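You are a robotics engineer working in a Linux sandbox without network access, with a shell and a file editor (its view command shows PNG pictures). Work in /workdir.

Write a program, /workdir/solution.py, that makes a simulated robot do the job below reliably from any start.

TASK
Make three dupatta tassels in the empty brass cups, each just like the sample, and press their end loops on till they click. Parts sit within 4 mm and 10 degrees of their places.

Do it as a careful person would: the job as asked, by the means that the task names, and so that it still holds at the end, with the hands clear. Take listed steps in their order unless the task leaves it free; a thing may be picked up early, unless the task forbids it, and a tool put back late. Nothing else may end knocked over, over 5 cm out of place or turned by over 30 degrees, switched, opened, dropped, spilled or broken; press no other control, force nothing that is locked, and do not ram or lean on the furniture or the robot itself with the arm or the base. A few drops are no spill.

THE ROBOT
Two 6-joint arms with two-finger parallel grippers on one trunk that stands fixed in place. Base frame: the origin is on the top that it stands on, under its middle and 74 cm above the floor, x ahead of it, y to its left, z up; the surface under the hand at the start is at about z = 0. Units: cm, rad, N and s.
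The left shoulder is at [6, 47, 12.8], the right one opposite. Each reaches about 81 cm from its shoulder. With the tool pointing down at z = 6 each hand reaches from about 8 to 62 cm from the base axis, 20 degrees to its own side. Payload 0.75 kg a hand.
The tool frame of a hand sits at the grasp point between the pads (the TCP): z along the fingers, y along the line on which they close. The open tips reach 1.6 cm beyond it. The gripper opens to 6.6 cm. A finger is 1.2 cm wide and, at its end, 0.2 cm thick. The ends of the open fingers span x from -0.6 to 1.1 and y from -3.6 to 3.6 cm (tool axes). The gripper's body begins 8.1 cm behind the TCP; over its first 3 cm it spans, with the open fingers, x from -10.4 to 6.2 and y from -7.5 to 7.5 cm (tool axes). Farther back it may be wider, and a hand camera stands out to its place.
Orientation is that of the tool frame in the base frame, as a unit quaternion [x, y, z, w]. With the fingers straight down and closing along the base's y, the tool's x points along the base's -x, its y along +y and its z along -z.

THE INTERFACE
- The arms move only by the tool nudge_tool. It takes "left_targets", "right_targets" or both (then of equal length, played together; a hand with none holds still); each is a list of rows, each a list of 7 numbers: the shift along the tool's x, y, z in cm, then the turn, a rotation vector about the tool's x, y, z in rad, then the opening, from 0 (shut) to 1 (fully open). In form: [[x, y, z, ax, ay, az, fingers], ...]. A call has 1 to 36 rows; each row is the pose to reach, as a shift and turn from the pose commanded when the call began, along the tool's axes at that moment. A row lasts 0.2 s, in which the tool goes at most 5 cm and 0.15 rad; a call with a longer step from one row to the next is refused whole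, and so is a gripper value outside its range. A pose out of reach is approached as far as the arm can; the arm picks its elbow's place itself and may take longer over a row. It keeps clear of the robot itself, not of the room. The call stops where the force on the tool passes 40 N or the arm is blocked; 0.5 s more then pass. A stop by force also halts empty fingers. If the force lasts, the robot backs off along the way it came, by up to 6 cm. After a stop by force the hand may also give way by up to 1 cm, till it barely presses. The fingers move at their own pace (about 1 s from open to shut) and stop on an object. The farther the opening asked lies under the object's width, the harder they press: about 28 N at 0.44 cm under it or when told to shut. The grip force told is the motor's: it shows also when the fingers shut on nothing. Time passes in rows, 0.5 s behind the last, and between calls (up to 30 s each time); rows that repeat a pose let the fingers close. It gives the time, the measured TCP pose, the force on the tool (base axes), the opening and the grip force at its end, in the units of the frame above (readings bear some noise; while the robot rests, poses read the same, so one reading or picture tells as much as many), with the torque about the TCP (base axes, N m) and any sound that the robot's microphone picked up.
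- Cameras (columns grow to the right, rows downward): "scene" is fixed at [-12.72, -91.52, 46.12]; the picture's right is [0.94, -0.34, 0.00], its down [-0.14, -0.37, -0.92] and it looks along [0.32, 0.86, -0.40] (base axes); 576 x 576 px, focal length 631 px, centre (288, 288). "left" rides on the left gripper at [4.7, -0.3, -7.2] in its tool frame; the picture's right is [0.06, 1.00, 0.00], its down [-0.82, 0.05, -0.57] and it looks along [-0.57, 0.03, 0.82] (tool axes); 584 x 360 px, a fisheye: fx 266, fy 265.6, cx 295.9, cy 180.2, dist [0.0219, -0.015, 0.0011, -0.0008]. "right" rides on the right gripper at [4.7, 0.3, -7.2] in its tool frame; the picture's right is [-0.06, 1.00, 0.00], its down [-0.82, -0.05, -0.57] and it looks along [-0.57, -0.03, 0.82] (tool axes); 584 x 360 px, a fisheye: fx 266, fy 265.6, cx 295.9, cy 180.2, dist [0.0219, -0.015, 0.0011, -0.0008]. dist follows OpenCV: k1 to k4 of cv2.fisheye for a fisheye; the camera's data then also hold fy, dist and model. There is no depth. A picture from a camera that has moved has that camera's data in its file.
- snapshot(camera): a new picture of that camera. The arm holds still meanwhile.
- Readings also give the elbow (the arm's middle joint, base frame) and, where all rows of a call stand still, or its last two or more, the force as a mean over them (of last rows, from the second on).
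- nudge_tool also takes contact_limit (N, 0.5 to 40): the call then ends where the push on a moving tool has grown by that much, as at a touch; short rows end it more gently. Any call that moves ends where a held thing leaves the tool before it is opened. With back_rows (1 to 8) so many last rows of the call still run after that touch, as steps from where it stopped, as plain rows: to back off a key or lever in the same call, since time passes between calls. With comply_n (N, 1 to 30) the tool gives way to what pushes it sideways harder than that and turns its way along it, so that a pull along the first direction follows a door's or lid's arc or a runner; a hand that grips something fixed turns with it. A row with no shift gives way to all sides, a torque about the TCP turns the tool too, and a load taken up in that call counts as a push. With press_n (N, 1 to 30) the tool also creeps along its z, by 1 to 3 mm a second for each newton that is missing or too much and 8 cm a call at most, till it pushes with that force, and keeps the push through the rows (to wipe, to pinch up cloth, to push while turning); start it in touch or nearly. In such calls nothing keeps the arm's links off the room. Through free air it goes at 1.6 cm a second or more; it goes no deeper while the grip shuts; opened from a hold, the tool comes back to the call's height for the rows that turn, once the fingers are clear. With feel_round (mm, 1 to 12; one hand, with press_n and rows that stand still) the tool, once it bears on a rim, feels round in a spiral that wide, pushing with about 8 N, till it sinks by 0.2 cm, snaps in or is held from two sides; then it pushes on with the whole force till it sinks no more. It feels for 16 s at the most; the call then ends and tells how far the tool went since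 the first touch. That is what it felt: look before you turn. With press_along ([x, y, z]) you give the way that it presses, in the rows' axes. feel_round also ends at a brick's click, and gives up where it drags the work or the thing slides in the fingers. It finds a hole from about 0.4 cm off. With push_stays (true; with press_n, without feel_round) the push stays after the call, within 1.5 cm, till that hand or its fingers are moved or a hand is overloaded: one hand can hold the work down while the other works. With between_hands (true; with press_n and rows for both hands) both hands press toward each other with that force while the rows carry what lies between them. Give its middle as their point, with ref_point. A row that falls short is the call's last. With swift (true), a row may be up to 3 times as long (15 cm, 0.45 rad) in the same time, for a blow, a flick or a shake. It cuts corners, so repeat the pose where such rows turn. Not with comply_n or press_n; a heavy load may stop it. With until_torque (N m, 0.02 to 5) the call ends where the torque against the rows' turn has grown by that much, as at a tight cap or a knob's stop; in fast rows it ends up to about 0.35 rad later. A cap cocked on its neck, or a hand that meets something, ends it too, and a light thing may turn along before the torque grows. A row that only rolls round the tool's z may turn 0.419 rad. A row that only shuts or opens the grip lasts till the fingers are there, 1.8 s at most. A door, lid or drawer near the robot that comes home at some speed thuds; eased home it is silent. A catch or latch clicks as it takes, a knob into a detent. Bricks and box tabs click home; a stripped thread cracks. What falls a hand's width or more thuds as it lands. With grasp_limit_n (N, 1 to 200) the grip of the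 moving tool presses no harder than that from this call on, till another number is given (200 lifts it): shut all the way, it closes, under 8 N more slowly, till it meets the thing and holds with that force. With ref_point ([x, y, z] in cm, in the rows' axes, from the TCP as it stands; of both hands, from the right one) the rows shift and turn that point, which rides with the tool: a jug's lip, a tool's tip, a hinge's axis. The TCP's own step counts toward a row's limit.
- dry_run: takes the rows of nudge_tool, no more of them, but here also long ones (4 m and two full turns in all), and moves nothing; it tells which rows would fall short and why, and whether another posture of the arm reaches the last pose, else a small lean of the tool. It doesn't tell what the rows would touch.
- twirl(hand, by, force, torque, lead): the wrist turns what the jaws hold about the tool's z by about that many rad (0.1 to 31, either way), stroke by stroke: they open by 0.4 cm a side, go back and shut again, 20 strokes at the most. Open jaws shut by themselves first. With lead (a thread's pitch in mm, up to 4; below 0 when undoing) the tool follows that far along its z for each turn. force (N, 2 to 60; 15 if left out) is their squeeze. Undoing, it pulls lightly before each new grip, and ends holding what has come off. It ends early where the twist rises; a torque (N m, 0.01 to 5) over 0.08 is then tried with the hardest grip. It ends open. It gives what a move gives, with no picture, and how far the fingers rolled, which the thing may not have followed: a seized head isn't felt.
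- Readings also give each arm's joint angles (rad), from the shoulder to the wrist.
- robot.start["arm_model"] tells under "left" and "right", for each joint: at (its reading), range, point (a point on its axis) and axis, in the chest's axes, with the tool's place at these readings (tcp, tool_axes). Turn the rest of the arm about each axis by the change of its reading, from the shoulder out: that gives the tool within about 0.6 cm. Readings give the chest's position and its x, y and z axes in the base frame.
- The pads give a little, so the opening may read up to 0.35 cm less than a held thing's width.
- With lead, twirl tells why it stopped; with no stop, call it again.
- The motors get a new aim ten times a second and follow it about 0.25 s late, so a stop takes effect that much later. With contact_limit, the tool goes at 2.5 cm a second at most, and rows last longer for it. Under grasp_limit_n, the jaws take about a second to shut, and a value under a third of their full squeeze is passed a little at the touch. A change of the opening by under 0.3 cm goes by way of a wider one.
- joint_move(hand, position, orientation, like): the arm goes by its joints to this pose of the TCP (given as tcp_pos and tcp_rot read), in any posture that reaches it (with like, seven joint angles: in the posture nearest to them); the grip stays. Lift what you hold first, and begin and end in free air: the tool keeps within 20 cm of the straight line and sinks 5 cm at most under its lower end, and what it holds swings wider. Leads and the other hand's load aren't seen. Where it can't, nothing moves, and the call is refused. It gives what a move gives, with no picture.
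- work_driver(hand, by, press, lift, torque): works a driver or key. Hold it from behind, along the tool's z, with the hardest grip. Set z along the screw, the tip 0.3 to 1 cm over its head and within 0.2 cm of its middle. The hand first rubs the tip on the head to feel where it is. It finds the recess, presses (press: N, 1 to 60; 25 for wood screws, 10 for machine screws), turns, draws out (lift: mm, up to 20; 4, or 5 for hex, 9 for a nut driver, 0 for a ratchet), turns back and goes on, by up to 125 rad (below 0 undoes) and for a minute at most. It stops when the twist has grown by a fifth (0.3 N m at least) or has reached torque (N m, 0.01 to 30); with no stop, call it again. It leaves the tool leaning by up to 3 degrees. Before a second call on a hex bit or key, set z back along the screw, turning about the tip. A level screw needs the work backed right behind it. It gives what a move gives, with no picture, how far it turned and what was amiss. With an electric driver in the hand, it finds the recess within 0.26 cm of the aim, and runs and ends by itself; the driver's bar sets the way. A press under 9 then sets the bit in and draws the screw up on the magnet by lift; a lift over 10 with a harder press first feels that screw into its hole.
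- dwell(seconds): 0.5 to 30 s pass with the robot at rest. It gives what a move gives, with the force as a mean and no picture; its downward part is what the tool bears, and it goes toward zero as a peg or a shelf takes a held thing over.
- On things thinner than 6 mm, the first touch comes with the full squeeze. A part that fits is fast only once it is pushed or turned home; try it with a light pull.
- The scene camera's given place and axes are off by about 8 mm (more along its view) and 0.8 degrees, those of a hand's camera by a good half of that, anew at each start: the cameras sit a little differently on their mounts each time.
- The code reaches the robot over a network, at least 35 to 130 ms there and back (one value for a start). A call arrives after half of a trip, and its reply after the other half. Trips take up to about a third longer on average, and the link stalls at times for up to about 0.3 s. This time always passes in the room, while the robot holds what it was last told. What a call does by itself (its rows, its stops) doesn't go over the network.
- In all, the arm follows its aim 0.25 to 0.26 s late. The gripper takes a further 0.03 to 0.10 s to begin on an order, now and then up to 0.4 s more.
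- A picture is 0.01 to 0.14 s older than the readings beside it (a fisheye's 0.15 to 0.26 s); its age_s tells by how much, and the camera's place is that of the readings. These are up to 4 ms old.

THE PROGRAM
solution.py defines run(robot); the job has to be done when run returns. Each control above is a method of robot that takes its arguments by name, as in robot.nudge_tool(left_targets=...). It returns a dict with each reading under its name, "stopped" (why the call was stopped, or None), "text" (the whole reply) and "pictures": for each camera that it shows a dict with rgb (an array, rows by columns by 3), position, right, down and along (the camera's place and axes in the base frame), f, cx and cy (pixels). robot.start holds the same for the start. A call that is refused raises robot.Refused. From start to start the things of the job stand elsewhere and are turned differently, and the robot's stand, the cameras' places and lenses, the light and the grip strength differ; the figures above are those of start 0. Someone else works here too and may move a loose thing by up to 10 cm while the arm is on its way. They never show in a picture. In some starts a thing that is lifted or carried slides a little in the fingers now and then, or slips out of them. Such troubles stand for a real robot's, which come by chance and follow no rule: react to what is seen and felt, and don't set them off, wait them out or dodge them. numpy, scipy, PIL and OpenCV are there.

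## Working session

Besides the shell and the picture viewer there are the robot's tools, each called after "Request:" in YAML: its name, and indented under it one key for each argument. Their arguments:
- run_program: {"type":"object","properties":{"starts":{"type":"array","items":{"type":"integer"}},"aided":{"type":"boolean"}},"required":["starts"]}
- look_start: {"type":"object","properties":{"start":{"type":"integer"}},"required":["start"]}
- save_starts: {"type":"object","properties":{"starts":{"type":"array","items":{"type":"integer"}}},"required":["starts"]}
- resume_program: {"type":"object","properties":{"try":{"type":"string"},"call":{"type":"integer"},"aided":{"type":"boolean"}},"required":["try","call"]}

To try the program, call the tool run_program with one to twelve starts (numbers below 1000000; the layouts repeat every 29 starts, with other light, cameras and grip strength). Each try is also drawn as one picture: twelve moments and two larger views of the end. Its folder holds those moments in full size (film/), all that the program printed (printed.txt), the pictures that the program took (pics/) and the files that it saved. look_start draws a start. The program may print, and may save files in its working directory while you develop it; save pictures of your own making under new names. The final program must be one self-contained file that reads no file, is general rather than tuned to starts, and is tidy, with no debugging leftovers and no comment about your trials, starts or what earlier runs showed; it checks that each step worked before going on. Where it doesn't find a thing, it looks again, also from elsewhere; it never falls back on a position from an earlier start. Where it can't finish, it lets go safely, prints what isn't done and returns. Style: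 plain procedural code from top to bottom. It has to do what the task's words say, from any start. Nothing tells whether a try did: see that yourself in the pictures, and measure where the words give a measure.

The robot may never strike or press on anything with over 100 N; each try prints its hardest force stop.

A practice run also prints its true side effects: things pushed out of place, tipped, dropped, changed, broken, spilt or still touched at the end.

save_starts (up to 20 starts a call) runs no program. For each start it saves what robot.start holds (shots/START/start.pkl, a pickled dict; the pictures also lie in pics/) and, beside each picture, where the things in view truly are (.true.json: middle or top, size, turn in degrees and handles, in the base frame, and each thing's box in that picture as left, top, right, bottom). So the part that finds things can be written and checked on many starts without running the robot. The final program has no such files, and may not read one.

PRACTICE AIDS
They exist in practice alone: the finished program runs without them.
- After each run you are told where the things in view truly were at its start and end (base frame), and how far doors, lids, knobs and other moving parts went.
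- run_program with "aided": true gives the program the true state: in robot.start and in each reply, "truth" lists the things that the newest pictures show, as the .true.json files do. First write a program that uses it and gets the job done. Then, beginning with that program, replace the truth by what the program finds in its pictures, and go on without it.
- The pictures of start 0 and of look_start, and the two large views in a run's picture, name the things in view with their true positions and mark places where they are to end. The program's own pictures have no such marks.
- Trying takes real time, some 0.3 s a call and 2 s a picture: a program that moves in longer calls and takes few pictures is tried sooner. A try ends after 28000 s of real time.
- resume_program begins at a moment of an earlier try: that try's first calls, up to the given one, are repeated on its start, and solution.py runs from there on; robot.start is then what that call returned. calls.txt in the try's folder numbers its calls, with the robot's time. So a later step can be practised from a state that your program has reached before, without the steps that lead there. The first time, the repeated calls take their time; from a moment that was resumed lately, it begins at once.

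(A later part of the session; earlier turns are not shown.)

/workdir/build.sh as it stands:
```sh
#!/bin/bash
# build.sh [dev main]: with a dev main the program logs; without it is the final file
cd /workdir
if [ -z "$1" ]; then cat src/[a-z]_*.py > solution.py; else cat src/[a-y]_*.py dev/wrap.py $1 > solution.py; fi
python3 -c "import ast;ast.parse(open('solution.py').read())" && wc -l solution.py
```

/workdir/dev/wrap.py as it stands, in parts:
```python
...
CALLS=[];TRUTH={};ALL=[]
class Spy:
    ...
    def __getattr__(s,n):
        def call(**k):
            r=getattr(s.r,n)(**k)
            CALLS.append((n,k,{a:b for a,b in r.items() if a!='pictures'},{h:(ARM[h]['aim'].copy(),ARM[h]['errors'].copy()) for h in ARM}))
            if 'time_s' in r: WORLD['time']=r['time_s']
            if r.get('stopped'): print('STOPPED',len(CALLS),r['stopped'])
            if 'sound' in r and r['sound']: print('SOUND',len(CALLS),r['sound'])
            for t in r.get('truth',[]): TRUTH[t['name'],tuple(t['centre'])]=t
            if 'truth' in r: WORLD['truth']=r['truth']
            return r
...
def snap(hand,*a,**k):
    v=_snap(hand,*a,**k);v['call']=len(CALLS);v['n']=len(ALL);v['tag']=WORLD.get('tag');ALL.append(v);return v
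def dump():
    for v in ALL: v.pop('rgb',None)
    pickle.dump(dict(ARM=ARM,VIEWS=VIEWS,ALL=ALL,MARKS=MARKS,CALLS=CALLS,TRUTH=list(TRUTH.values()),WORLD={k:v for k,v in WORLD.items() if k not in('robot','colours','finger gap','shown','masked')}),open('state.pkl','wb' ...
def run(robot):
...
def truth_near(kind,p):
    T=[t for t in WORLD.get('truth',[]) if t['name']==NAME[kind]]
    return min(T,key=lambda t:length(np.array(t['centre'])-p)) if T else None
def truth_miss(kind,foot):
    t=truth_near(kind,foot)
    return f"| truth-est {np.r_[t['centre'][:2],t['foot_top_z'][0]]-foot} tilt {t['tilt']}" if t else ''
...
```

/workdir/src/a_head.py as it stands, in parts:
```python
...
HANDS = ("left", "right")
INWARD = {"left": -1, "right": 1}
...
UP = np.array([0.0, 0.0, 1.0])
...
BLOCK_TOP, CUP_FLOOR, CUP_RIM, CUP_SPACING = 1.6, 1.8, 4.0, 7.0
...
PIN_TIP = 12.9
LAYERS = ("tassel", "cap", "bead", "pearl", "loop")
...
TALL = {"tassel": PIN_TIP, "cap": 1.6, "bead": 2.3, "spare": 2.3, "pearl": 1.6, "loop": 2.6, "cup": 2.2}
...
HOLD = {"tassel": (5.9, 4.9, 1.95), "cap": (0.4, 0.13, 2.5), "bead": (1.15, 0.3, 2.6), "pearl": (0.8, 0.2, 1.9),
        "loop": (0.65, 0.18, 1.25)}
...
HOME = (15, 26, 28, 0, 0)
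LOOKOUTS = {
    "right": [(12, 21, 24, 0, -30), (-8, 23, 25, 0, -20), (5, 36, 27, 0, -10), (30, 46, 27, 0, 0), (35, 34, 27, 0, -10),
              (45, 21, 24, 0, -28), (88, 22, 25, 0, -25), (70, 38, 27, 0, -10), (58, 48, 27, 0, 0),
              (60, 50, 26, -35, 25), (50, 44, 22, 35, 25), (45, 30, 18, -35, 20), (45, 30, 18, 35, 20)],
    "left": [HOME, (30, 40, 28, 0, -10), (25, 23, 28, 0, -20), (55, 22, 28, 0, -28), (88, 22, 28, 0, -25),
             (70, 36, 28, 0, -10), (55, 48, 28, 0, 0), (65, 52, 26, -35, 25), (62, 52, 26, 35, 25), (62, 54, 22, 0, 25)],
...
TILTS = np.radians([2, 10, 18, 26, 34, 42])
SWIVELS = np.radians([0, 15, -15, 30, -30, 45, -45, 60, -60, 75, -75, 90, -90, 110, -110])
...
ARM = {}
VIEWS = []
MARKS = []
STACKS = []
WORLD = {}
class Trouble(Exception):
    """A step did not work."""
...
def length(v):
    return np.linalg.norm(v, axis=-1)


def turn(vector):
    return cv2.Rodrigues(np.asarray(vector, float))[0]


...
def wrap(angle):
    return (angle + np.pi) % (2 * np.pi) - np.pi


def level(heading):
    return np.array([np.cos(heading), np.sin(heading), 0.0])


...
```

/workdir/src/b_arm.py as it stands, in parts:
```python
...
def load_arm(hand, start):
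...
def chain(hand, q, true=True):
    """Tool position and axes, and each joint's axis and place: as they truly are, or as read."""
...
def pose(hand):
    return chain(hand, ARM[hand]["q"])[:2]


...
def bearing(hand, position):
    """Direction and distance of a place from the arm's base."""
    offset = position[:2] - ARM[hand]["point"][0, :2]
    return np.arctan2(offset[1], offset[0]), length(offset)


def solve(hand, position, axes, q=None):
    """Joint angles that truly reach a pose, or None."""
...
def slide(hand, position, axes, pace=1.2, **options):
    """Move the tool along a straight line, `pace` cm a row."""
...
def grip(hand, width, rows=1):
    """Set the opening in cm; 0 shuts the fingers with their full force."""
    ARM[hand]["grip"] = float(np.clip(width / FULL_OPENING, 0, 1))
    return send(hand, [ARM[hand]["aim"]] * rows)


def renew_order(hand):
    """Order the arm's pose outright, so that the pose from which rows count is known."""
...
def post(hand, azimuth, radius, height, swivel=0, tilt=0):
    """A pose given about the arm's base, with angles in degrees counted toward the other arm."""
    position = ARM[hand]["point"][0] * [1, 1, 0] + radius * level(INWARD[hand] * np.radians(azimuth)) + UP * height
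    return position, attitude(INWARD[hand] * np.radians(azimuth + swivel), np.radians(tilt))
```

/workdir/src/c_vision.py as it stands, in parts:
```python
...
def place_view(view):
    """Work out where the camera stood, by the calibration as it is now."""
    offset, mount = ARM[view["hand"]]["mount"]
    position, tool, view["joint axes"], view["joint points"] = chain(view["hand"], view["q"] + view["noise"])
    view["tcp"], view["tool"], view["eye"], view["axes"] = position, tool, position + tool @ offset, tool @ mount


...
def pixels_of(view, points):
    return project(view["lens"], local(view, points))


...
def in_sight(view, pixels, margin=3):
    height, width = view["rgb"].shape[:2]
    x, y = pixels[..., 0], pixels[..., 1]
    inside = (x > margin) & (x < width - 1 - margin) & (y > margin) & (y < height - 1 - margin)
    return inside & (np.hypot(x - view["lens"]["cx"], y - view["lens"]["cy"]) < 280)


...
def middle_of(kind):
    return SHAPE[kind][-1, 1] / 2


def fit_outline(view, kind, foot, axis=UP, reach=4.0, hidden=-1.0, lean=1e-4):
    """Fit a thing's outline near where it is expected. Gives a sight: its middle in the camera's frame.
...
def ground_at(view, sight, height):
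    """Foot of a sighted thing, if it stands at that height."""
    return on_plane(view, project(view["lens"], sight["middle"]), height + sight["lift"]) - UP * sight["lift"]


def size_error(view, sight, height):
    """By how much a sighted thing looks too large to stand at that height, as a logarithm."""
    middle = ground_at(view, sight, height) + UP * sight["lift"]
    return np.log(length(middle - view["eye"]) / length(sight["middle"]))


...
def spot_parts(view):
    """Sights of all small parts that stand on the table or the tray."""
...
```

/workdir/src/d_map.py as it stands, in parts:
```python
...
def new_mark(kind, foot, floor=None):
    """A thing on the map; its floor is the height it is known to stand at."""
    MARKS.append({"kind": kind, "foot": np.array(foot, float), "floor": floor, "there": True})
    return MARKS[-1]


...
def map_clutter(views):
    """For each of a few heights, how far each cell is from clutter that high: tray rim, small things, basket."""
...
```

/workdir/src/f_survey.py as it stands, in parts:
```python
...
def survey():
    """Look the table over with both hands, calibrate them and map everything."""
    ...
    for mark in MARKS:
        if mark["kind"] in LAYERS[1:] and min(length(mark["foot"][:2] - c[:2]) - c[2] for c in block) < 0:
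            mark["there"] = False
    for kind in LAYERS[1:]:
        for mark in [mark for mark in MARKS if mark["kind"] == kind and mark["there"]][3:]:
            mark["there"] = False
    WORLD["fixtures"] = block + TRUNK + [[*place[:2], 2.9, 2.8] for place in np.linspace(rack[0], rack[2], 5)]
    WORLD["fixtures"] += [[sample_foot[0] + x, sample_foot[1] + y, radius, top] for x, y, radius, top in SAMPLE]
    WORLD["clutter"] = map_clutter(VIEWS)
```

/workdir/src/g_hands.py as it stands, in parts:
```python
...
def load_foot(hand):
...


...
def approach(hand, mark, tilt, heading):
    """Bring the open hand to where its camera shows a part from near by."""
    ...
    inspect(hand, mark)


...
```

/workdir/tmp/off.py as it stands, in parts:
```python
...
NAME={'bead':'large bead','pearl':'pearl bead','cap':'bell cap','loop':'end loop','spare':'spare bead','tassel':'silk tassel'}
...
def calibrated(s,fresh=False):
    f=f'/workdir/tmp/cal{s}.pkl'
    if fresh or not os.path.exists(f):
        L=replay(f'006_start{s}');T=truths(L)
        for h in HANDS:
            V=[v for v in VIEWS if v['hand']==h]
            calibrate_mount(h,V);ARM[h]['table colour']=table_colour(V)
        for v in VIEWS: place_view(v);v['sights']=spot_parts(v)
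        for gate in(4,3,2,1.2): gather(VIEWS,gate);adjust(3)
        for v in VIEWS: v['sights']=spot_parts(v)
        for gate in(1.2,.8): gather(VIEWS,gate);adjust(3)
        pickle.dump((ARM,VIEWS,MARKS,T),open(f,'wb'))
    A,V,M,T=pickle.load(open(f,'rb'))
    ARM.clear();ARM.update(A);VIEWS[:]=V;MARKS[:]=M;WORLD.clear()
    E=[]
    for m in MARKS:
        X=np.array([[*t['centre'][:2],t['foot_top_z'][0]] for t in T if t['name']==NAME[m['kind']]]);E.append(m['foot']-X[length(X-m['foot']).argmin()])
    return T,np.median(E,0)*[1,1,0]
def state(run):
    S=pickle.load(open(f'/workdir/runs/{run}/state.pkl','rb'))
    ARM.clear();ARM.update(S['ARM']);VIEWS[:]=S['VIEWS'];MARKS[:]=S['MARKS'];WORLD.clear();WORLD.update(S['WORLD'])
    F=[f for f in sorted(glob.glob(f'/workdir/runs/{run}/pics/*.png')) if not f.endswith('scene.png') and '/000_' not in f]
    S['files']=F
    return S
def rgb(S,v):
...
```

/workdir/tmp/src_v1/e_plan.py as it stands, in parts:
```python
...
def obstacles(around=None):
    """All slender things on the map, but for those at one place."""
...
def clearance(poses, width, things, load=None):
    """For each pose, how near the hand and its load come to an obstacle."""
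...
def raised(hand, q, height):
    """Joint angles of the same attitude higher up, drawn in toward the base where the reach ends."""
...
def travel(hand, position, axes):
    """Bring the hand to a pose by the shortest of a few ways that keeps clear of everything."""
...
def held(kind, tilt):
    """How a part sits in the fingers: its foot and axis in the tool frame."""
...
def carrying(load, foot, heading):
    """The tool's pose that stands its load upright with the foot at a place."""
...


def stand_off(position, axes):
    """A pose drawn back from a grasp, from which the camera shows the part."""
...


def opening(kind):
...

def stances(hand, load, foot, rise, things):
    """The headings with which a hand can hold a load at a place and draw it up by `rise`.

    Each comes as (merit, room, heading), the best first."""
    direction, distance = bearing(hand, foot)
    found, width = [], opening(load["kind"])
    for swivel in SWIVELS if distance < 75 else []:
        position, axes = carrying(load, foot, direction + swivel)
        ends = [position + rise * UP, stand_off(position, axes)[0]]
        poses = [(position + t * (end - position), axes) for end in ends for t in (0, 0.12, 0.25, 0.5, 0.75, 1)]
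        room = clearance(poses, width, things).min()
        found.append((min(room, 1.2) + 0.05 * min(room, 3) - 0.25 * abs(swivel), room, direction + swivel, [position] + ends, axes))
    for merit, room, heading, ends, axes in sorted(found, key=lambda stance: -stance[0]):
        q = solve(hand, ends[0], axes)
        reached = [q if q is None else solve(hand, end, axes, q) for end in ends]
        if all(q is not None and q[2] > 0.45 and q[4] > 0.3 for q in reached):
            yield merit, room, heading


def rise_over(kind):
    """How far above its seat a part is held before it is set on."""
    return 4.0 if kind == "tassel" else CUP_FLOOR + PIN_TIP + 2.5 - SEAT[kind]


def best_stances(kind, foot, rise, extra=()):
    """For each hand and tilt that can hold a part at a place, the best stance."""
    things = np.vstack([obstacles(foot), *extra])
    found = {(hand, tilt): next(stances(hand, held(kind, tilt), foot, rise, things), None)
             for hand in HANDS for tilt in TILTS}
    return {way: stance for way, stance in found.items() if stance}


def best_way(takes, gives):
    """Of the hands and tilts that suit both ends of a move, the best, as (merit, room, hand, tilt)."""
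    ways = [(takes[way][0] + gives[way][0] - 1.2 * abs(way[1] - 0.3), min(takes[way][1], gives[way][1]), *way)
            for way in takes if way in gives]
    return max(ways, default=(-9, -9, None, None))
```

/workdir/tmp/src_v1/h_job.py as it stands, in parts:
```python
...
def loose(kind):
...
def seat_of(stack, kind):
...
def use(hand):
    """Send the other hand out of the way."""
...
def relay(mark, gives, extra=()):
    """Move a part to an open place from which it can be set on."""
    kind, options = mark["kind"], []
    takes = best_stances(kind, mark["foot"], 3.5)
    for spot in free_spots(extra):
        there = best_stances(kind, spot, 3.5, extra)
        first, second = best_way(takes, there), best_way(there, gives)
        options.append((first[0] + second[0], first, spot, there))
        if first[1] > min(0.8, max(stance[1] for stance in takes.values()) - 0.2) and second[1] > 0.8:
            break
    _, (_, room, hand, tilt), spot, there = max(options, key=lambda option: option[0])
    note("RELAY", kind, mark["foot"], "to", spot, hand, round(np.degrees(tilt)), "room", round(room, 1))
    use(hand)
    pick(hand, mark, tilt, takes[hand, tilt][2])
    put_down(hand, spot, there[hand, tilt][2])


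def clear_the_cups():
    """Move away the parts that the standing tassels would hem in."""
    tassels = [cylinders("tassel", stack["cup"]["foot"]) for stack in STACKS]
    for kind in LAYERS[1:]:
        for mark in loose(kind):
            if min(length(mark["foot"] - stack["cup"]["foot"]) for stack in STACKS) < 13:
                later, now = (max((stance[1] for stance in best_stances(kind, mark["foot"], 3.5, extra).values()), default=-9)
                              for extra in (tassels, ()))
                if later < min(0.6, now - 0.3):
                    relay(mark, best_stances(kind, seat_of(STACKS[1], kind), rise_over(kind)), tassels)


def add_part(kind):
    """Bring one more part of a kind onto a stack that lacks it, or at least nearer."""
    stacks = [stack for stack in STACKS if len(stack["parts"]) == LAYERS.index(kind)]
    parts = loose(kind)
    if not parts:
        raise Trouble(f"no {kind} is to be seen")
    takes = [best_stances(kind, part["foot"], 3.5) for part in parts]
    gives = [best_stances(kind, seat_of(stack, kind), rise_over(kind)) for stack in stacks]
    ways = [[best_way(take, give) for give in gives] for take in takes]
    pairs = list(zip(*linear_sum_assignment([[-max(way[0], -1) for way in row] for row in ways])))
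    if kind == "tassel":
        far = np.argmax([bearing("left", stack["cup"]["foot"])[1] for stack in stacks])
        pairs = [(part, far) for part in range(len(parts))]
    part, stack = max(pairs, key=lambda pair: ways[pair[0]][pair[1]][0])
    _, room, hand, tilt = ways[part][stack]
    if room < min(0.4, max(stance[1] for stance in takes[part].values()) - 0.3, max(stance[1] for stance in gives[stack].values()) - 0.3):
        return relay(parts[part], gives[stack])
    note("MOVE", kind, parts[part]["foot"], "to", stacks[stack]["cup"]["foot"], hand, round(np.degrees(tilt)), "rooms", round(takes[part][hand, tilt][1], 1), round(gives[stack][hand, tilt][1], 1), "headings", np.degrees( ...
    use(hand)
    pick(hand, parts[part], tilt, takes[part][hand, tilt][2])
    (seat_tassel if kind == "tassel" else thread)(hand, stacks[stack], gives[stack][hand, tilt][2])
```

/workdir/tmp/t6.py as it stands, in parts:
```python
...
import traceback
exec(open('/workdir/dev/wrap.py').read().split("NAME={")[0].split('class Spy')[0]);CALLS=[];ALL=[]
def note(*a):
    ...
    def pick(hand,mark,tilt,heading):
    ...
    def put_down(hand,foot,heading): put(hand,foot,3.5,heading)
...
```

```bash
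cd /workdir; cat > tmp/ed.py <<'E'
def sub(f,a,b,n=1):
    f='/workdir/'+f;s=open(f).read();assert s.count(a)>=1,(f,a);open(f,'w').write(s.replace(a,b) if n==0 else s.replace(a,b,n))
def between(f,a,b,new):
    f='/workdir/'+f;s=open(f).read();i=s.index(a);j=s.index(b,i) if b else len(s);open(f,'w').write(s[:i]+new+s[j:])
H,B,V,M,P,F,G,J,Z=['src/'+x+'.py' for x in 'a_head b_arm c_vision d_map e_plan f_survey g_hands h_job z_run'.split()]
E
cd tmp; python3 - <<'E'
from ed import *
between(P,'def stances(','def rise_over','''def stance(hand, load, foot, rise, things, heading):
    """How well a hand can hold a load at a place and draw it up by `rise`: (merit, room, heading), or None."""
    position, axes = carrying(load, foot, heading)
    swivel = abs(wrap(heading - bearing(hand, foot)[0]))
    ends, q = [position + rise * UP, stand_off(position, axes)[0]], None
    for place in ends + [position]:
        q = solve(hand, place, axes, q)
        if q is None or q[2] < 0.45 or q[4] < 0.3 or swivel > 2:
            return None
    poses = [(position + t * (end - position), axes) for end in ends for t in (0, 0.12, 0.25, 0.5, 0.75, 1)]
    room = clearance(poses, opening(load["kind"]), things).min()
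    return min(room, 1.2) + 0.05 * min(room, 3) - 0.25 * swivel, room, heading


''')
between(P,'def best_stances(','def best_way','''def nearby(foot, extra=()):
    """The obstacles that a hand at a place could meet."""
    things = np.vstack([obstacles(foot), *extra])
    gaps = length(things[:, :2] - foot[:2])
    return things[gaps <= max(gaps.min(), 28)]


def best_stances(kind, foot, rise, extra=()):
    """For each hand and tilt that can hold a part at a place, the best stance."""
    things, found = nearby(foot, extra), {}
    for hand in HANDS:
        for tilt in TILTS:
            for swivel in SWIVELS:
                merit = found.get((hand, tilt), (-np.inf,))[0]
                if merit < 1.3 - 0.25 * abs(swivel):
                    option = stance(hand, held(kind, tilt), foot, rise, things, bearing(hand, foot)[0] + swivel)
                    if option and option[0] > merit:
                        found[hand, tilt] = option
    return found


def turning_stances(mark, foot, angle, ways):
    """Like best_stances for both ends of a move that turns a loop by an angle, give or take half a turn."""
    takes, gives, here, there = {}, {}, nearby(mark["foot"]), nearby(foot)
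    for hand, tilt in ways:
        load, pairs = held("loop", tilt), []
        for heading in bearing(hand, foot)[0] + SWIVELS[:9]:
            give = stance(hand, load, foot, rise_over("loop"), there, heading)
            for half in (0, np.pi) if give else ():
                pairs.append((stance(hand, load, mark["foot"], 3.5, here, heading - angle + half), give))
        pairs = [pair for pair in pairs if pair[0]]
        if pairs:
            takes[hand, tilt], gives[hand, tilt] = max(pairs, key=lambda pair: pair[0][0] + pair[1][0])
    return takes, gives


''')
between(J,'def add_part(',None,'''def roomiest(stances):
    return max((room for _, room, _ in stances.values()), default=-9)


def add_part(kind):
    """Bring one more part of a kind onto a stack that lacks it, or at least nearer to that."""
    stacks = [stack for stack in STACKS if len(stack["parts"]) == LAYERS.index(kind)]
    parts = loose(kind)
    if not parts:
        raise Trouble(f"no {kind} is to be seen")
    takes = [best_stances(kind, part["foot"], 3.5) for part in parts]
    gives = [best_stances(kind, seat_of(stack, kind), rise_over(kind)) for stack in stacks]
    merits = np.array([[best_way(take, give)[0] for give in gives] for take in takes])
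    pairs = list(zip(*linear_sum_assignment(-np.maximum(merits, -1))))
    if kind == "tassel":
        far = np.argmax([bearing("left", stack["cup"]["foot"])[1] for stack in stacks])
        pairs = [(part, far) for part in range(len(parts))]
    i, j = max(pairs, key=lambda pair: merits[pair])
    part, stack, take, give = parts[i], stacks[j], takes[i], gives[j]
    least = min(0.4, roomiest(take) - 0.3, roomiest(give) - 0.3)
    _, room, hand, tilt = best_way(take, give)
    if room < least:
        return relay(part, give)
    use(hand)
    if kind == "loop":
        if "ring" not in part:
            approach(hand, part, tilt, take[hand, tilt][2])
        turning = turning_stances(part, seat_of(stack, kind), WORLD["row"] - part["ring"], take.keys() & give.keys())
        if best_way(*turning)[1] >= least:
            take, give = turning
            _, room, hand, tilt = best_way(take, give)
            use(hand)
        elif not part.get("relayed"):
            return relay(part, give)
    note("MOVE", kind, part["foot"], "to", stack["cup"]["foot"], hand, round(np.degrees(tilt)), "rooms", round(take[hand, tilt][1], 1), round(give[hand, tilt][1], 1), "headings", np.degrees([take[hand, tilt][2], give[hand, tilt][2]]), WORLD["time"])
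    pick(hand, part, tilt, take[hand, tilt][2])
    heading = give[hand, tilt][2]
    if kind == "loop":
        heading += np.clip(wrap(2 * (WORLD["row"] - ARM[hand]["load"]["ring"] - heading)) / 2, -0.12, 0.12)
    (seat_tassel if kind == "tassel" else thread)(hand, stack, heading)


# ---------------------------------------------------------------- putting things right

def lacking(kind):
    """How many parts of a kind are neither on the stacks nor known to lie about."""
    return sum(len(stack["parts"]) <= LAYERS.index(kind) for stack in STACKS) - len(loose(kind))


def note_parts(view):
    """Put missing parts that a picture shows on the map."""
    for sight in spot_parts(view):
        kind, foot = sight["kind"], ground_at(view, sight, sight["floor"])
        if kind in LAYERS and lacking(kind) > 0 and length(foot - view["eye"]) < 45:
            things = obstacles()
            if (length(things[:, :2] - foot[:2]) - things[:, 2]).min() > 0.3:
                note("  found", kind, foot, truth_miss(kind, foot))
                new_mark(kind, foot, sight["floor"])


def overlook(place):
    """The hand and the lookout that show a place well."""
    hand = min(HANDS, key=lambda hand: abs(bearing(hand, place)[1] - 35))
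    direction, distance = bearing(hand, place)
    radius = np.clip(distance - 8, 21, 48)
    tilt = np.degrees(np.arctan2(distance - radius + 4.7, 33)) - 22
    return hand, (INWARD[hand] * np.degrees(direction), radius, 27, 0, np.clip(tilt, -28, 15))


def search():
    """Look for missing parts: first round the place where one was lost, then over the whole table."""
    near = [WORLD["lost at"] + shift for shift in [0 * UP] + [9 * level(k * np.pi / 2) for k in range(4)]]
    for hand, spot in [overlook(place) for place in near] + [(hand, spot) for hand in HANDS for spot in LOOKOUTS[hand]]:
        if any(lacking(kind) > 0 for kind in LAYERS) and solve(hand, *post(hand, *spot)) is not None:
            use(hand)
            travel(hand, *post(hand, *spot))
            note_parts(snap(hand))


def back_off(hand):
    """Draw a hand up and out of whatever it is in."""
    arm = ARM[hand]
    if arm["width"] < 0.5:
        arm["load"], WORLD["lost at"] = None, pose(hand)[0] * [1, 1, 0]
        grip(hand, 4.0)
    position, axes = pose(hand)
    height = CUP_FLOOR + PIN_TIP + 3.5 if arm["load"] else position[2] + 5
    for goal in raised(hand, arm["q"], min(height, position[2] + 9, 22)):
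        slide(hand, *chain(hand, goal)[:2])
    renew_order(hand)


def recover():
    """After a step that failed: free the hands, put back what they hold and find what is missing."""
    for hand in HANDS:
        if length(pose(hand)[0] - post(hand, *HOME)[0]) > 3:
            back_off(hand)
        load = ARM[hand]["load"]
        if load:
            put_down(hand, load["from"], load["heading"])
    ARM["left"]["grip"] = ARM["right"]["grip"] = 1.0
    search()


def work():
    """Build the stacks layer by layer, and put right what goes wrong on the way."""
    setbacks, shaken = 0, False
    for kind in LAYERS:
        while any(len(stack["parts"]) == LAYERS.index(kind) for stack in STACKS):
            try:
                if shaken or lacking(kind) > 0:
                    recover()
                    shaken = False
                if not any(stack["parts"] for stack in STACKS):
                    clear_the_cups()
                add_part(kind)
            except Trouble as trouble:
                setbacks, shaken = setbacks + 1, True
                note("TROUBLE", trouble, WORLD["time"])
                if setbacks > DEV_SETBACKS:
                    raise


''')
sub(J,'''    put_down(hand, spot, there[hand, tilt][2])
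''','''    put_down(hand, spot, there[hand, tilt][2])
    MARKS[-1]["relayed"] = True
''')
sub(J,'''                later, now = (max((stance[1] for stance in best_stances(kind, mark["foot"], 3.5, extra).values()), default=-9)
                              for extra in (tassels, ()))''','''                later, now = (roomiest(best_stances(kind, mark["foot"], 3.5, extra)) for extra in (tassels, ()))''')
sub(J,'max(stance[1] for stance in takes.values())','roomiest(takes)')
sub(F,'''    WORLD["clutter"] = map_clutter(VIEWS)
''','''    WORLD["clutter"], WORLD["lost at"] = map_clutter(VIEWS), cups[1]
''')
between('dev/wrap.py','def truth_miss',None,'''def truth_miss(kind,foot,axis=UP):
    t=truth_near(kind,foot+UP*TALL[kind]/2)
    return f"| T-e {np.array(t['centre'])-axis*TALL[kind]/2-foot} tilt {t['tilt']}" if t else ''
def truth_load(hand):
    L=ARM[hand]['load'];return truth_miss(L['kind'],load_foot(hand),pose(hand)[1]@L['axis'])
def truth_grasp(hand): note('  grasp',truth_load(hand))
def truth_tip(stack,tip):
    m=stack['parts'][-1];t=truth_near(m['kind'],m['foot']+UP*TALL[m['kind']]/2)
    return f"| T-tip {(np.array(t['centre'])-tip)[:2]} tilt {t['tilt']}" if t else ''
''')
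sub('dev/wrap.py',"ALL.append(v);return v","ALL.append(v)\n    if len(ALL)>27: ALL[-4].pop('rgb',None)\n    return v")
sub('dev/wrap.py',"if 'sound' in r and r['sound']: print('SOUND',len(CALLS),r['sound'])","if r.get('heard'): print('SOUND',len(CALLS),r['heard'])")
sub('dev/wrap.py',"MARKS=MARKS,","MARKS=MARKS,STACKS=STACKS,")
sub('tmp/off.py',"MARKS[:]=S['MARKS'];","MARKS[:]=S['MARKS'];STACKS[:]=S.get('STACKS',[]);")
open('/workdir/dev/m2.py','w').write('''DEV_SETBACKS=4
def main(robot):
    WORLD['robot']=robot
    for h in HANDS: load_arm(h,robot.start)
    survey()
    print([(m['kind'],m.get('count'),m['foot']) for m in MARKS if m['there']])
    work()
    for h in HANDS: travel(h,*post(h,*HOME))
    print('DONE')
''')
E
cat t6.py
```

```text
# dry test of planning on a logged survey with an ideal robot
exec(open('off.py').read())
import traceback
exec(open('/workdir/dev/wrap.py').read().split("NAME={")[0].split('class Spy')[0]);CALLS=[];ALL=[]
def note(*a):
    if a[0]!='travel' or a[3]<.8: print(*a)
for s in sys.argv[1:]:
    T,g=calibrated(s);STACKS.clear();WORLD['time']=0;print('=====',s)
    src=open('/workdir/src/f_survey.py').read();body=src[src.index('    cups, red = find_cups'):]
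    gather(VIEWS,.8);exec('def rest():\n'+body);rest()
    def drive(hand,goals,**k): ARM[hand]['q']=goals[-1];WORLD['time']+=.2*len(goals)
    def pick(hand,mark,tilt,heading):
        load=held(mark['kind'],tilt);ARM[hand]['width']=opening(mark['kind'])
        travel(hand,*stand_off(*carrying(load,mark['foot'],heading)));mark['there']=False
        ARM[hand]['q']=solve(hand,*carrying(load,mark['foot']+3.5*UP,heading));ARM[hand]['load']=load;ARM[hand]['width']=HOLD[mark['kind']][2]
    def put(hand,foot,rise,heading):
        load=ARM[hand]['load'];travel(hand,*carrying(load,foot+rise*UP,heading))
        ARM[hand]['q']=solve(hand,*stand_off(*carrying(load,foot,heading)));ARM[hand]['load']=None;return new_mark(load['kind'],foot,foot[2])
    def put_down(hand,foot,heading): put(hand,foot,3.5,heading)
    def thread(hand,stack,heading): k=ARM[hand]['load']['kind'];stack['parts'].append(put(hand,seat_of(stack,k),rise_over(k),heading))
    seat_tassel=thread
    for h in HANDS: ARM[h].update(q=solve(h,*post(h,*HOME)),load=None)
    t=time.time()
    try:
        clear_the_cups()
        for kind in LAYERS:
            for i in range(7):
                if any(len(s['parts'])==LAYERS.index(kind) for s in STACKS): add_part(kind)
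    except Exception: traceback.print_exc(limit=-2)
    print('cpu',time.time()-t)
```

```bash
cd /workdir/tmp; python3 - <<'E'
from ed import *
sub('tmp/off.py',"    ARM.clear();ARM.update(A);VIEWS[:]=V;MARKS[:]=M;WORLD.clear()\n","""    ARM.clear();ARM.update(A);VIEWS[:]=V;MARKS[:]=M;WORLD.clear();fixup()
    for v in V:
        for s in v['sights']: s['lift']=middle_of(s['kind'])
""")
sub('tmp/off.py',"def state(run):","""def fixup():
    for a in ARM.values(): a['links']=length(np.diff(np.vstack([a['point'][[1,2,4]],a['tcp']]),axis=0))
def note(*a): pass
def truth_miss(*a): return ''
truth_load=truth_tip=truth_miss
def state(run):""")
sub('tmp/off.py',"    F=[f for f in sorted","    fixup()\n    F=[f for f in sorted")
sub('tmp/t6.py',"    def put_down(","    def approach(hand,mark,tilt,heading): mark['ring']=np.radians(min([t for t in T if t['name']=='end loop'],key=lambda t:length(np.array(t['centre'])-mark['foot']))['yaw'])\n    def put_down(")
sub('tmp/t6.py',"ARM[hand]['load']=load;","ARM[hand]['load']=load;load['ring']=mark.get('ring',0)-heading;")
E
python3 t6.py 22 15 | cut -c1-170; cat > b9.py <<'E'
from off import *
S=state('008_start22');A=S['ALL'];C=S['CALLS']
import collections
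R=collections.defaultdict(list)
for v in A[23:]:
    place_view(v);rgb(S,v)
    for t in C[v['call']-1][2].get('truth',[]):
        k={b:a for a,b in NAME.items()}.get(t['name'])
        if k not in LAYERS or t['tilt']>5: continue
        foot=np.array(t['centre'])-UP*TALL[k]/2+[0,.15,0]
        if length(foot-v['eye'])>22 or not in_sight(v,pixels_of(v,foot+UP),15): continue
        s=fit_outline(v,k,foot,reach=9,hidden=2.2 if k=='tassel' else -1)
        held_=length(np.array(t['centre'])-v['tcp'])<2 and v['width']<HOLD[k][2]+.4
        if s and s['match']>.5: R[k,bool(held_),bool(foot[2]>1)].append([*s['tints'],size_error(v,s,foot[2]),s['match']])
    v.pop('rgb')
for k in sorted(R): print(k,len(R[k]),np.min(R[k],0),np.max(R[k],0))
E
python3 b9.py
```

```text
===== 22
MOVE tassel [33.89 47.03  0.8 ] to [32.56  3.14  1.8 ] left 18 rooms 1.3 3.9 headings [-14.93 -58.81] 0
MOVE tassel [33.91 41.16  0.8 ] to [32.58 10.15  1.8 ] left 18 rooms 2.0 3.9 headings [-26.82 -54.2 ] 6.000000000000001
MOVE tassel [33.88 35.3   0.8 ] to [32.57 17.16  1.8 ] left 18 rooms 3.0 3.8 headings [-22.76 -48.32] 13.000000000000002
MOVE cap [19.28 11.   -0.02] to [32.58 10.15  1.8 ] left 18 rooms 6.4 1.7 headings [-69.76 -54.2 ] 17.000000000000004
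MOVE cap [49.67  7.31 -0.02] to [32.57 17.16  1.8 ] left 18 rooms 1.3 3.7 headings [-102.27  -48.32] 20.800000000000004
MOVE cap [40.76 -9.32  0.37] to [32.56  3.14  1.8 ] right 18 rooms 0.6 4.3 headings [ 2.31 62.09] 27.400000000000002
MOVE bead [48.18 -1.63  0.02] to [32.57 17.16  1.8 ] left 18 rooms 3.5 4.1 headings [-49.06 -48.32] 36.2
MOVE bead [ 26.14 -14.91   0.41] to [32.56  3.14  1.8 ] right 18 rooms 1.7 4.5 headings [27.89 62.09] 43.800000000000004
MOVE bead [40.04 16.69  0.01] to [32.58 10.15  1.8 ] left 10 rooms 0.9 3.1 headings [-41.68 -54.2 ] 51.80000000000001
MOVE pearl [ 10.79 -18.01   0.02] to [32.57 17.16  1.8 ] left 18 rooms 6.5 4.3 headings [-85.79 -48.32] 55.80000000000001
MOVE pearl [40.58 -0.86  0.02] to [32.58 10.15  1.8 ] left 18 rooms 1.3 3.4 headings [-54.15 -54.2 ] 62.20000000000001
MOVE pearl [ 25.83 -23.62   0.38] to [32.56  3.14  1.8 ] right 18 rooms 1.2 4.6 headings [79.7  62.09] 68.20000000000002
MOVE loop [ 32.11 -34.71   0.  ] to [32.56  3.14  1.8 ] right 18 rooms 2.3 5.1 headings [82.12 62.09] 73.80000000000001
MOVE loop [ 30.19 -15.9    0.41] to [32.57 17.16  1.8 ] left 26 rooms 1.8 5.7 headings [-66.28 -93.32] 83.20000000000002
MOVE loop [10.06 -2.83  0.  ] to [32.58 10.15  1.8 ] right 42 rooms 3.0 1.5 headings [106.1  110.06] 94.20000000000002
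cpu 40.60041093826294
===== 15
MOVE tassel [23.07 31.99  0.8 ] to [38.09  2.26  1.8 ] left 18 rooms 2.9 3.9 headings [-41.31 -54.35] 0
MOVE tassel [25.44 26.69  0.8 ] to [38.21  9.25  1.8 ] left 18 rooms 3.0 3.8 headings [-46.25 -49.53] 5.2
MOVE tassel [27.84 21.43  0.8 ] to [38.31 16.22  1.8 ] left 18 rooms 3.0 3.6 headings [-49.5  -43.61] 10.4
MOVE cap [ 22.42 -38.76  -0.02] to [38.09  2.26  1.8 ] right 18 rooms 1.4 4.3 headings [71.65 56.92] 14.8
MOVE cap [37.97 23.47 -0.01] to [38.31 16.22  1.8 ] left 26 rooms 0.8 3.9 headings [-81.35 -43.61] 24.000000000000004
MOVE cap [53.42  3.   -0.01] to [38.21  9.25  1.8 ] right 42 rooms 1.1 1.0 headings [46.52 15.2 ] 31.800000000000004
MOVE bead [27.66 -3.84 -0.  ] to [38.21  9.25  1.8 ] left 18 rooms 2.3 2.0 headings [-66.93 -49.53] 42.20000000000001
MOVE bead [31.46  2.63  0.  ] to [38.31 16.22  1.8 ] left 18 rooms 1.1 3.4 headings [-45.15 -43.61] 48.20000000000001
MOVE bead [ 29.62 -36.26  -0.  ] to [38.09  2.26  1.8 ] right 18 rooms 1.4 4.0 headings [69.46 56.92] 53.40000000000001
MOVE pearl [ 12.57 -12.     0.  ] to [38.31 16.22  1.8 ] left 18 rooms 3.9 4.1 headings [-83.65 -43.61] 62.40000000000002
MOVE pearl [ 29.   -20.04   0.4 ] to [38.09  2.26  1.8 ] right 18 rooms 1.5 4.5 headings [49.53 56.92] 72.00000000000001
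MOVE pearl [ 40.57 -22.56   0.41] to [38.21  9.25  1.8 ] right 34 rooms 2.7 2.5 headings [ 5.27 60.2 ] 77.20000000000002
MOVE loop [25.89 11.14  0.01] to [38.31 16.22  1.8 ] left 18 rooms 3.7 4.7 headings [-80.7  -43.61] 86.60000000000002
MOVE loop [ 42.68 -28.29   0.42] to [38.09  2.26  1.8 ] right 18 rooms 2.2 5.3 headings [-32.17  71.92] 93.20000000000002
MOVE loop [ 41.69 -36.28   0.01] to [38.21  9.25  1.8 ] right 34 rooms 2.0 2.0 headings [73.12 60.2 ] 100.20000000000002
cpu 35.24119257926941
('bead', False, False) 9 [-0.95  0.14 -0.86 -0.03  0.89] [-0.72  0.19 -0.28 -0.01  1.  ]
('bead', False, True) 38 [-0.93  0.09 -0.58 -0.02  0.71] [-0.66  0.18 -0.13  0.01  1.  ]
('bead', True, True) 15 [-0.87  0.12 -0.89 -0.02  0.81] [-0.69  0.16 -0.47  0.01  1.  ]
('cap', False, False) 6 [ 0.09 -0.74 -0.79 -0.01  0.89] [ 0.19 -0.54 -0.41  0.02  0.97]
('cap', False, True) 60 [-0.25 -0.78 -0.66 -0.03  0.53] [ 0.21 -0.02 -0.31  0.03  0.97]
('cap', True, True) 12 [ 0.13 -0.72 -0.71 -0.01  0.82] [ 0.19 -0.65 -0.48  0.01  0.87]
('loop', False, False) 10 [ 0.01 -0.72 -1.58 -0.02  0.78] [ 0.18 -0.3  -0.56  0.02  1.  ]
('loop', False, True) 1 [ 0.21 -0.65 -0.35 -0.03  1.  ] [ 0.21 -0.65 -0.35 -0.03  1.  ]
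('loop', True, True) 9 [ 0.05 -0.82 -1.25 -0.02  0.92] [ 0.2  -0.4  -0.39  0.02  1.  ]
('pearl', False, False) 15 [-0.07  0.08 -0.84 -0.05  0.56] [-0.04  0.17  0.4   0.01  1.  ]
('pearl', False, True) 14 [-0.06  0.06 -0.15 -0.02  0.69] [-0.04  0.14  0.26  0.03  1.  ]
('pearl', True, True) 11 [-0.07  0.08 -0.6  -0.03  0.54] [-0.06  0.12 -0.28  0.05  0.76]
('tassel', False, False) 7 [ 0.77  0.24 -1.4   0.    0.85] [ 0.89  0.29 -1.2   0.03  1.  ]
('tassel', False, True) 10 [ 0.24 -0.32 -1.26  0.    0.71] [ 0.92  0.3  -0.55  0.01  1.  ]
('tassel', True, True) 6 [ 0.44  0.15 -1.41  0.01  0.93] [ 0.66  0.22 -1.29  0.03  0.96]
```

```bash
cd /workdir; ./build.sh dev/m2.py; python3 -m pyflakes solution.py 2>/dev/null | head; free -m | head -2
```

```text
1660 solution.py
               total        used        free      shared  buff/cache   available
Mem:            3987         287        3629          13         287        3700
```

Request:
run_program:
  starts: [15,22,0,2,5,7]
  aided: true

```text
start 15: the program ran to its end; ended at 595 s after 448 calls; force stops 1, the hardest at 40 N; side effects: none; picture: runs/010_start15/film.png
truly, at the start (base frame, cm): silk tassel middle [22.0, 32.5, 7.2], turned -65.0 degrees; bell cap middle [22.5, -38.2, 0.8], turned -25.0 degrees; large bead middle [27.2, -3.3, 1.2], turned -109.0 degrees; pearl bead middle [40.4, -21.7, 1.2], turned -133.0 degrees; silk tassel middle [24.5, 27.3, 7.2], turned -65.0 degrees; bell cap middle [52.8, 4.1, 0.8], turned 105.0 degrees; large bead middle [30.9, 3.3, 1.2], turned 148.0 degrees; pearl bead middle [12.2, -11.7, 0.8], turned -82.0 degrees; silk tassel middle [27.0, 22.0, 7.2], turned -65.0 degrees; bell cap middle [37.0, 24.3, 0.8], turned 165.0 degrees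; large bead middle [29.7, -35.6, 1.2], turned 23.0 degrees; pearl bead middle [28.8, -19.4, 1.2], turned 53.0 degrees; end loop middle [42.6, -27.4, 1.7], turned -15.0 degrees; end loop middle [41.7, -35.4, 1.3], turned -78.0 degrees; end loop middle [25.1, 11.7, 1.3], turned 52.0 degrees; spare bead middle [33.1, -11.6, 1.6], turned -90.0 degrees
truly, at the end (base frame, cm): silk tassel middle [37.5, 3.0, 8.2], turned -78.0 degrees; bell cap middle [37.5, 3.1, 9.2], turned -33.0 degrees; large bead middle [37.5, 10.0, 11.2], turned -93.0 degrees; pearl bead middle [40.4, -21.7, 1.2], turned -133.0 degrees; silk tassel middle [37.6, 10.0, 8.2], turned -64.0 degrees; bell cap middle [37.5, 10.1, 9.2], turned 74.0 degrees; large bead middle [37.5, 17.1, 11.2], turned 151.0 degrees; pearl bead middle [12.1, -20.3, 0.8], turned -83.0 degrees; silk tassel middle [37.4, 17.0, 8.2], turned -58.0 degrees; bell cap middle [37.4, 17.0, 9.2], turned -158.0 degrees; large bead middle [37.5, 3.0, 11.2], turned 10.0 degrees; pearl bead middle [28.8, -19.4, 1.2], turned 53.0 degrees; end loop middle [42.6, -27.4, 1.7], turned -15.0 degrees; end loop middle [41.7, -35.4, 1.3], turned -78.0 degrees; end loop middle [25.1, 11.7, 1.3], turned 52.0 degrees; bead tray middle [35.5, -20.0, 0.6], turned -90.0 degrees

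start 22: the program ran to its end; ended at 736 s after 582 calls; force stops 0; side effects: none; picture: runs/010_start22/film.png
truly, at the start (base frame, cm): silk tassel middle [33.7, 46.7, 7.2], turned -90.0 degrees; bell cap middle [40.7, -9.4, 1.2], turned -69.0 degrees; large bead middle [26.1, -15.0, 1.6], turned 91.0 degrees; pearl bead middle [25.8, -23.7, 1.2], turned 155.0 degrees; silk tassel middle [33.7, 40.9, 7.2], turned -90.0 degrees; bell cap middle [19.2, 10.9, 0.8], turned 136.0 degrees; large bead middle [48.1, -1.7, 1.2], turned 130.0 degrees; pearl bead middle [40.5, -0.9, 0.8], turned -18.0 degrees; silk tassel middle [33.7, 35.1, 7.2], turned -90.0 degrees; bell cap middle [49.5, 7.2, 0.8], turned -160.0 degrees; large bead middle [40.0, 16.5, 1.2], turned -113.0 degrees; pearl bead middle [10.8, -18.1, 0.8], turned 68.0 degrees; end loop middle [30.1, -16.0, 1.7], turned -63.0 degrees; end loop middle [32.1, -34.8, 1.3], turned -70.0 degrees; end loop middle [10.0, -2.9, 1.3], turned 86.0 degrees; spare bead middle [33.9, -10.2, 1.2], turned -85.0 degrees
truly, at the end (base frame, cm): silk tassel middle [32.4, 3.0, 8.2], turned -134.0 degrees; bell cap middle [32.4, 3.0, 9.2], turned -27.0 degrees; large bead middle [32.5, 3.0, 11.2], turned 125.0 degrees; pearl bead middle [32.5, 3.1, 13.1], turned 139.0 degrees; silk tassel middle [32.5, 10.0, 8.2], turned -118.0 degrees; bell cap middle [32.5, 10.0, 9.2], turned 152.0 degrees; large bead middle [32.5, 17.0, 11.2], turned 130.0 degrees; pearl bead middle [32.4, 10.0, 13.1], turned -18.0 degrees; silk tassel middle [32.5, 16.9, 8.2], turned -116.0 degrees; bell cap middle [32.6, 17.0, 9.2], turned -105.0 degrees; large bead middle [32.5, 10.0, 11.2], turned -126.0 degrees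; pearl bead middle [32.5, 16.9, 13.1], turned 109.0 degrees; end loop middle [32.5, 10.0, 15.2], turned -91.0 degrees; end loop middle [32.4, 3.0, 15.2], turned -90.0 degrees; end loop middle [32.5, 16.9, 15.2], turned -91.0 degrees; tassel stand middle [33.7, 41.0, 1.2], turned -90.0 degrees

start 0: the program ran to its end; ended at 654 s after 531 calls; force stops 0; side effects: none; picture: runs/010_start0/film.png
truly, at the start (base frame, cm): silk tassel middle [12.7, 33.3, 7.2], turned -92.0 degrees; bell cap middle [37.8, -34.5, 0.8], turned 45.0 degrees; large bead middle [5.5, -12.2, 1.2], turned -20.0 degrees; pearl bead middle [24.2, -47.6, 0.8], turned 19.0 degrees; silk tassel middle [12.5, 27.5, 7.2], turned -92.0 degrees; bell cap middle [26.3, -31.9, 1.2], turned 71.0 degrees; large bead middle [38.4, -13.4, 1.2], turned 138.0 degrees; pearl bead middle [29.2, -39.7, 1.2], turned -141.0 degrees; silk tassel middle [12.3, 21.7, 7.2], turned -92.0 degrees; bell cap middle [16.3, -1.9, 0.8], turned -82.0 degrees; large bead middle [35.0, -1.9, 1.2], turned -129.0 degrees; pearl bead middle [11.3, -12.0, 0.8], turned 1.0 degrees; end loop middle [30.2, -33.0, 1.7], turned -71.0 degrees; end loop middle [33.8, -40.5, 1.7], turned -132.0 degrees; end loop middle [1.5, -16.7, 1.3], turned 129.0 degrees; magnifying glass middle [56.5, 48.0, 0.9], turned -65.0 degrees
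truly, at the end (base frame, cm): silk tassel middle [27.5, -7.1, 8.2], turned -96.0 degrees; bell cap middle [27.5, -7.0, 9.2], turned 106.0 degrees; large bead middle [27.5, 0.0, 11.2], turned -45.0 degrees; pearl bead middle [27.5, -7.0, 13.1], turned 172.0 degrees; silk tassel middle [27.6, 0.0, 8.2], turned -86.0 degrees; bell cap middle [27.6, -0.1, 9.2], turned 108.0 degrees; large bead middle [27.4, -7.0, 11.2], turned 153.0 degrees; pearl bead middle [27.6, -0.1, 13.1], turned -95.0 degrees; silk tassel middle [36.4, 2.1, 1.2], turned -132.0 degrees; bell cap middle [37.2, 1.4, 1.2], turned -133.0 degrees; large bead middle [38.6, 0.1, 1.3], turned -133.0 degrees; pearl bead middle [40.0, -1.3, 1.1], turned -133.0 degrees; end loop middle [41.6, -2.7, 1.2], turned -133.0 degrees; end loop middle [27.6, 0.0, 15.2], turned -82.0 degrees; end loop middle [27.5, -7.1, 15.2], turned 91.0 degrees; ball of yarn middle [53.1, -44.5, 10.5], turned -73.0 degrees

start 2: the program ran to its end; ended at 379 s after 256 calls; force stops 0; side effects: none; picture: runs/010_start2/film.png
truly, at the start (base frame, cm): silk tassel middle [40.0, 38.5, 7.2], turned -78.0 degrees; bell cap middle [23.1, 7.1, 0.8], turned 127.0 degrees; large bead middle [52.9, -16.6, 1.2], turned -23.0 degrees; pearl bead middle [37.7, -7.3, 0.8], turned -152.0 degrees; silk tassel middle [41.2, 32.8, 7.2], turned -78.0 degrees; bell cap middle [17.7, -21.5, 0.8], turned -151.0 degrees; large bead middle [25.9, -6.5, 1.2], turned -120.0 degrees; pearl bead middle [17.7, -1.8, 0.8], turned -154.0 degrees; silk tassel middle [42.4, 27.2, 7.2], turned -78.0 degrees; bell cap middle [40.0, -0.9, 0.8], turned 55.0 degrees; large bead middle [22.3, -42.5, 1.2], turned 55.0 degrees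; pearl bead middle [31.8, -22.9, 1.2], turned 85.0 degrees; end loop middle [32.6, -39.7, 1.3], turned -8.0 degrees; end loop middle [43.2, -45.3, 1.3], turned 135.0 degrees; end loop middle [23.6, -21.7, 1.7], turned -66.0 degrees; spare bead middle [32.9, -16.6, 1.2], turned -90.0 degrees
truly, at the end (base frame, cm): silk tassel middle [32.5, -2.1, 8.2], turned -126.0 degrees; bell cap middle [27.3, 12.4, 0.9], turned 16.0 degrees; large bead middle [52.9, -16.6, 1.2], turned -23.0 degrees; pearl bead middle [37.7, -7.3, 0.8], turned -152.0 degrees; silk tassel middle [32.5, 5.0, 8.2], turned -113.0 degrees; bell cap middle [32.5, 5.1, 9.2], turned -94.0 degrees; large bead middle [25.9, -6.5, 1.2], turned -120.0 degrees; pearl bead middle [17.7, -1.8, 0.8], turned -154.0 degrees; silk tassel middle [32.5, 11.9, 8.2], turned -130.0 degrees; bell cap middle [32.6, -2.0, 9.2], turned 61.0 degrees; large bead middle [22.3, -42.5, 1.2], turned 55.0 degrees; pearl bead middle [31.8, -22.9, 1.2], turned 85.0 degrees; end loop middle [32.6, -39.7, 1.3], turned -8.0 degrees; end loop middle [43.2, -45.3, 1.3], turned 135.0 degrees; end loop middle [23.6, -21.7, 1.7], turned -66.0 degrees; tassel stand middle [41.0, 32.9, 1.2], turned -78.0 degrees

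start 5: the program ran to its end; ended at 687 s after 531 calls; force stops 0; side effects: none; picture: runs/010_start5/film.png
truly, at the start (base frame, cm): silk tassel middle [19.5, 39.9, 7.2], turned -117.0 degrees; bell cap middle [-2.4, -18.9, 0.8], turned 41.0 degrees; large bead middle [13.0, -24.8, 1.2], turned 102.0 degrees; pearl bead middle [25.8, -43.0, 0.8], turned -170.0 degrees; silk tassel middle [16.8, 34.7, 7.2], turned -117.0 degrees; bell cap middle [38.1, -1.7, 0.8], turned -82.0 degrees; large bead middle [20.6, 5.0, 1.2], turned 145.0 degrees; pearl bead middle [45.2, -12.9, 0.8], turned 100.0 degrees; silk tassel middle [14.2, 29.5, 7.2], turned -117.0 degrees; bell cap middle [38.7, 12.3, 0.8], turned 124.0 degrees; large bead middle [37.7, -34.3, 1.2], turned -58.0 degrees; pearl bead middle [6.9, -28.2, 0.8], turned -53.0 degrees; end loop middle [32.7, -22.8, 1.7], turned -90.0 degrees; end loop middle [25.1, -27.5, 1.7], turned 62.0 degrees; end loop middle [16.5, -10.7, 1.7], turned -131.0 degrees; spare bead middle [27.9, -11.6, 1.2], turned -90.0 degrees
truly, at the end (base frame, cm): silk tassel middle [27.5, 2.9, 8.2], turned -137.0 degrees; bell cap middle [27.4, 2.9, 9.2], turned 0.0 degrees; large bead middle [27.5, 3.0, 11.2], turned 171.0 degrees; pearl bead middle [27.5, 10.0, 13.1], turned -141.0 degrees; silk tassel middle [27.4, 10.0, 8.2], turned -129.0 degrees; bell cap middle [27.4, 10.1, 9.2], turned -87.0 degrees; large bead middle [27.5, 16.9, 11.2], turned 147.0 degrees; pearl bead middle [45.2, -12.9, 0.8], turned 100.0 degrees; silk tassel middle [27.4, 16.9, 8.2], turned -106.0 degrees; bell cap middle [27.5, 17.0, 9.2], turned 122.0 degrees; large bead middle [27.4, 10.0, 11.2], turned 52.0 degrees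; pearl bead middle [27.5, 3.0, 13.1], turned -28.0 degrees; end loop middle [32.7, -22.8, 1.7], turned -90.0 degrees; end loop middle [25.1, -27.5, 1.7], turned 62.0 degrees; end loop middle [16.5, -10.7, 1.7], turned -131.0 degrees; ball of yarn middle [48.1, -26.9, 4.7], turned -97.0 degrees

start 7: the program ran to its end; ended at 621 s after 443 calls; force stops 0; side effects: none; picture: runs/010_start7/film.png
truly, at the start (base frame, cm): silk tassel middle [26.3, 30.1, 7.2], turned -58.0 degrees; large bead middle [36.0, -44.7, 1.6], turned 136.0 degrees; pearl bead middle [32.1, -33.6, 1.2], turned -112.0 degrees; silk tassel middle [29.3, 25.2, 7.2], turned -58.0 degrees; bell cap middle [34.3, -52.7, 0.8], turned 177.0 degrees; large bead middle [22.8, 0.0, 1.2], turned 133.0 degrees; pearl bead middle [19.0, -6.3, 0.8], turned -26.0 degrees; silk tassel middle [32.4, 20.3, 7.2], turned -58.0 degrees; bell cap middle [40.9, -14.9, 0.8], turned 80.0 degrees; large bead middle [39.2, -34.4, 1.6], turned 17.0 degrees; pearl bead middle [44.6, -6.3, 0.8], turned -37.0 degrees; end loop middle [48.7, -14.3, 1.3], turned 76.0 degrees; end loop middle [21.2, -52.4, 1.3], turned -82.0 degrees; end loop middle [23.8, -9.5, 1.3], turned 155.0 degrees; spare bead middle [32.9, -26.6, 1.2], turned -90.0 degrees; spare bead middle [28.1, -26.6, 1.6], turned -90.0 degrees
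truly, at the end (base frame, cm): silk tassel middle [32.5, -12.0, 8.2], turned -82.0 degrees; bell cap middle [32.4, 2.1, 9.2], turned -118.0 degrees; large bead middle [32.5, -12.0, 11.2], turned 109.0 degrees; pearl bead middle [32.1, -33.6, 1.2], turned -112.0 degrees; silk tassel middle [32.5, -5.0, 8.2], turned -78.0 degrees; bell cap middle [32.5, -5.0, 9.2], turned -113.0 degrees; large bead middle [32.4, 2.0, 11.2], turned 141.0 degrees; pearl bead middle [32.4, 2.0, 13.1], turned -7.0 degrees; silk tassel middle [32.5, 2.0, 8.2], turned -72.0 degrees; bell cap middle [32.4, -12.0, 9.2], turned 52.0 degrees; large bead middle [32.5, -5.0, 11.2], turned 83.0 degrees; pearl bead middle [44.6, -6.3, 0.8], turned -37.0 degrees; end loop middle [48.7, -14.3, 1.3], turned 76.0 degrees; end loop middle [21.2, -52.4, 1.3], turned -82.0 degrees; end loop middle [23.8, -9.5, 1.3], turned 155.0 degrees; bead tray middle [30.5, -35.0, 0.6], turned -90.0 degrees
```

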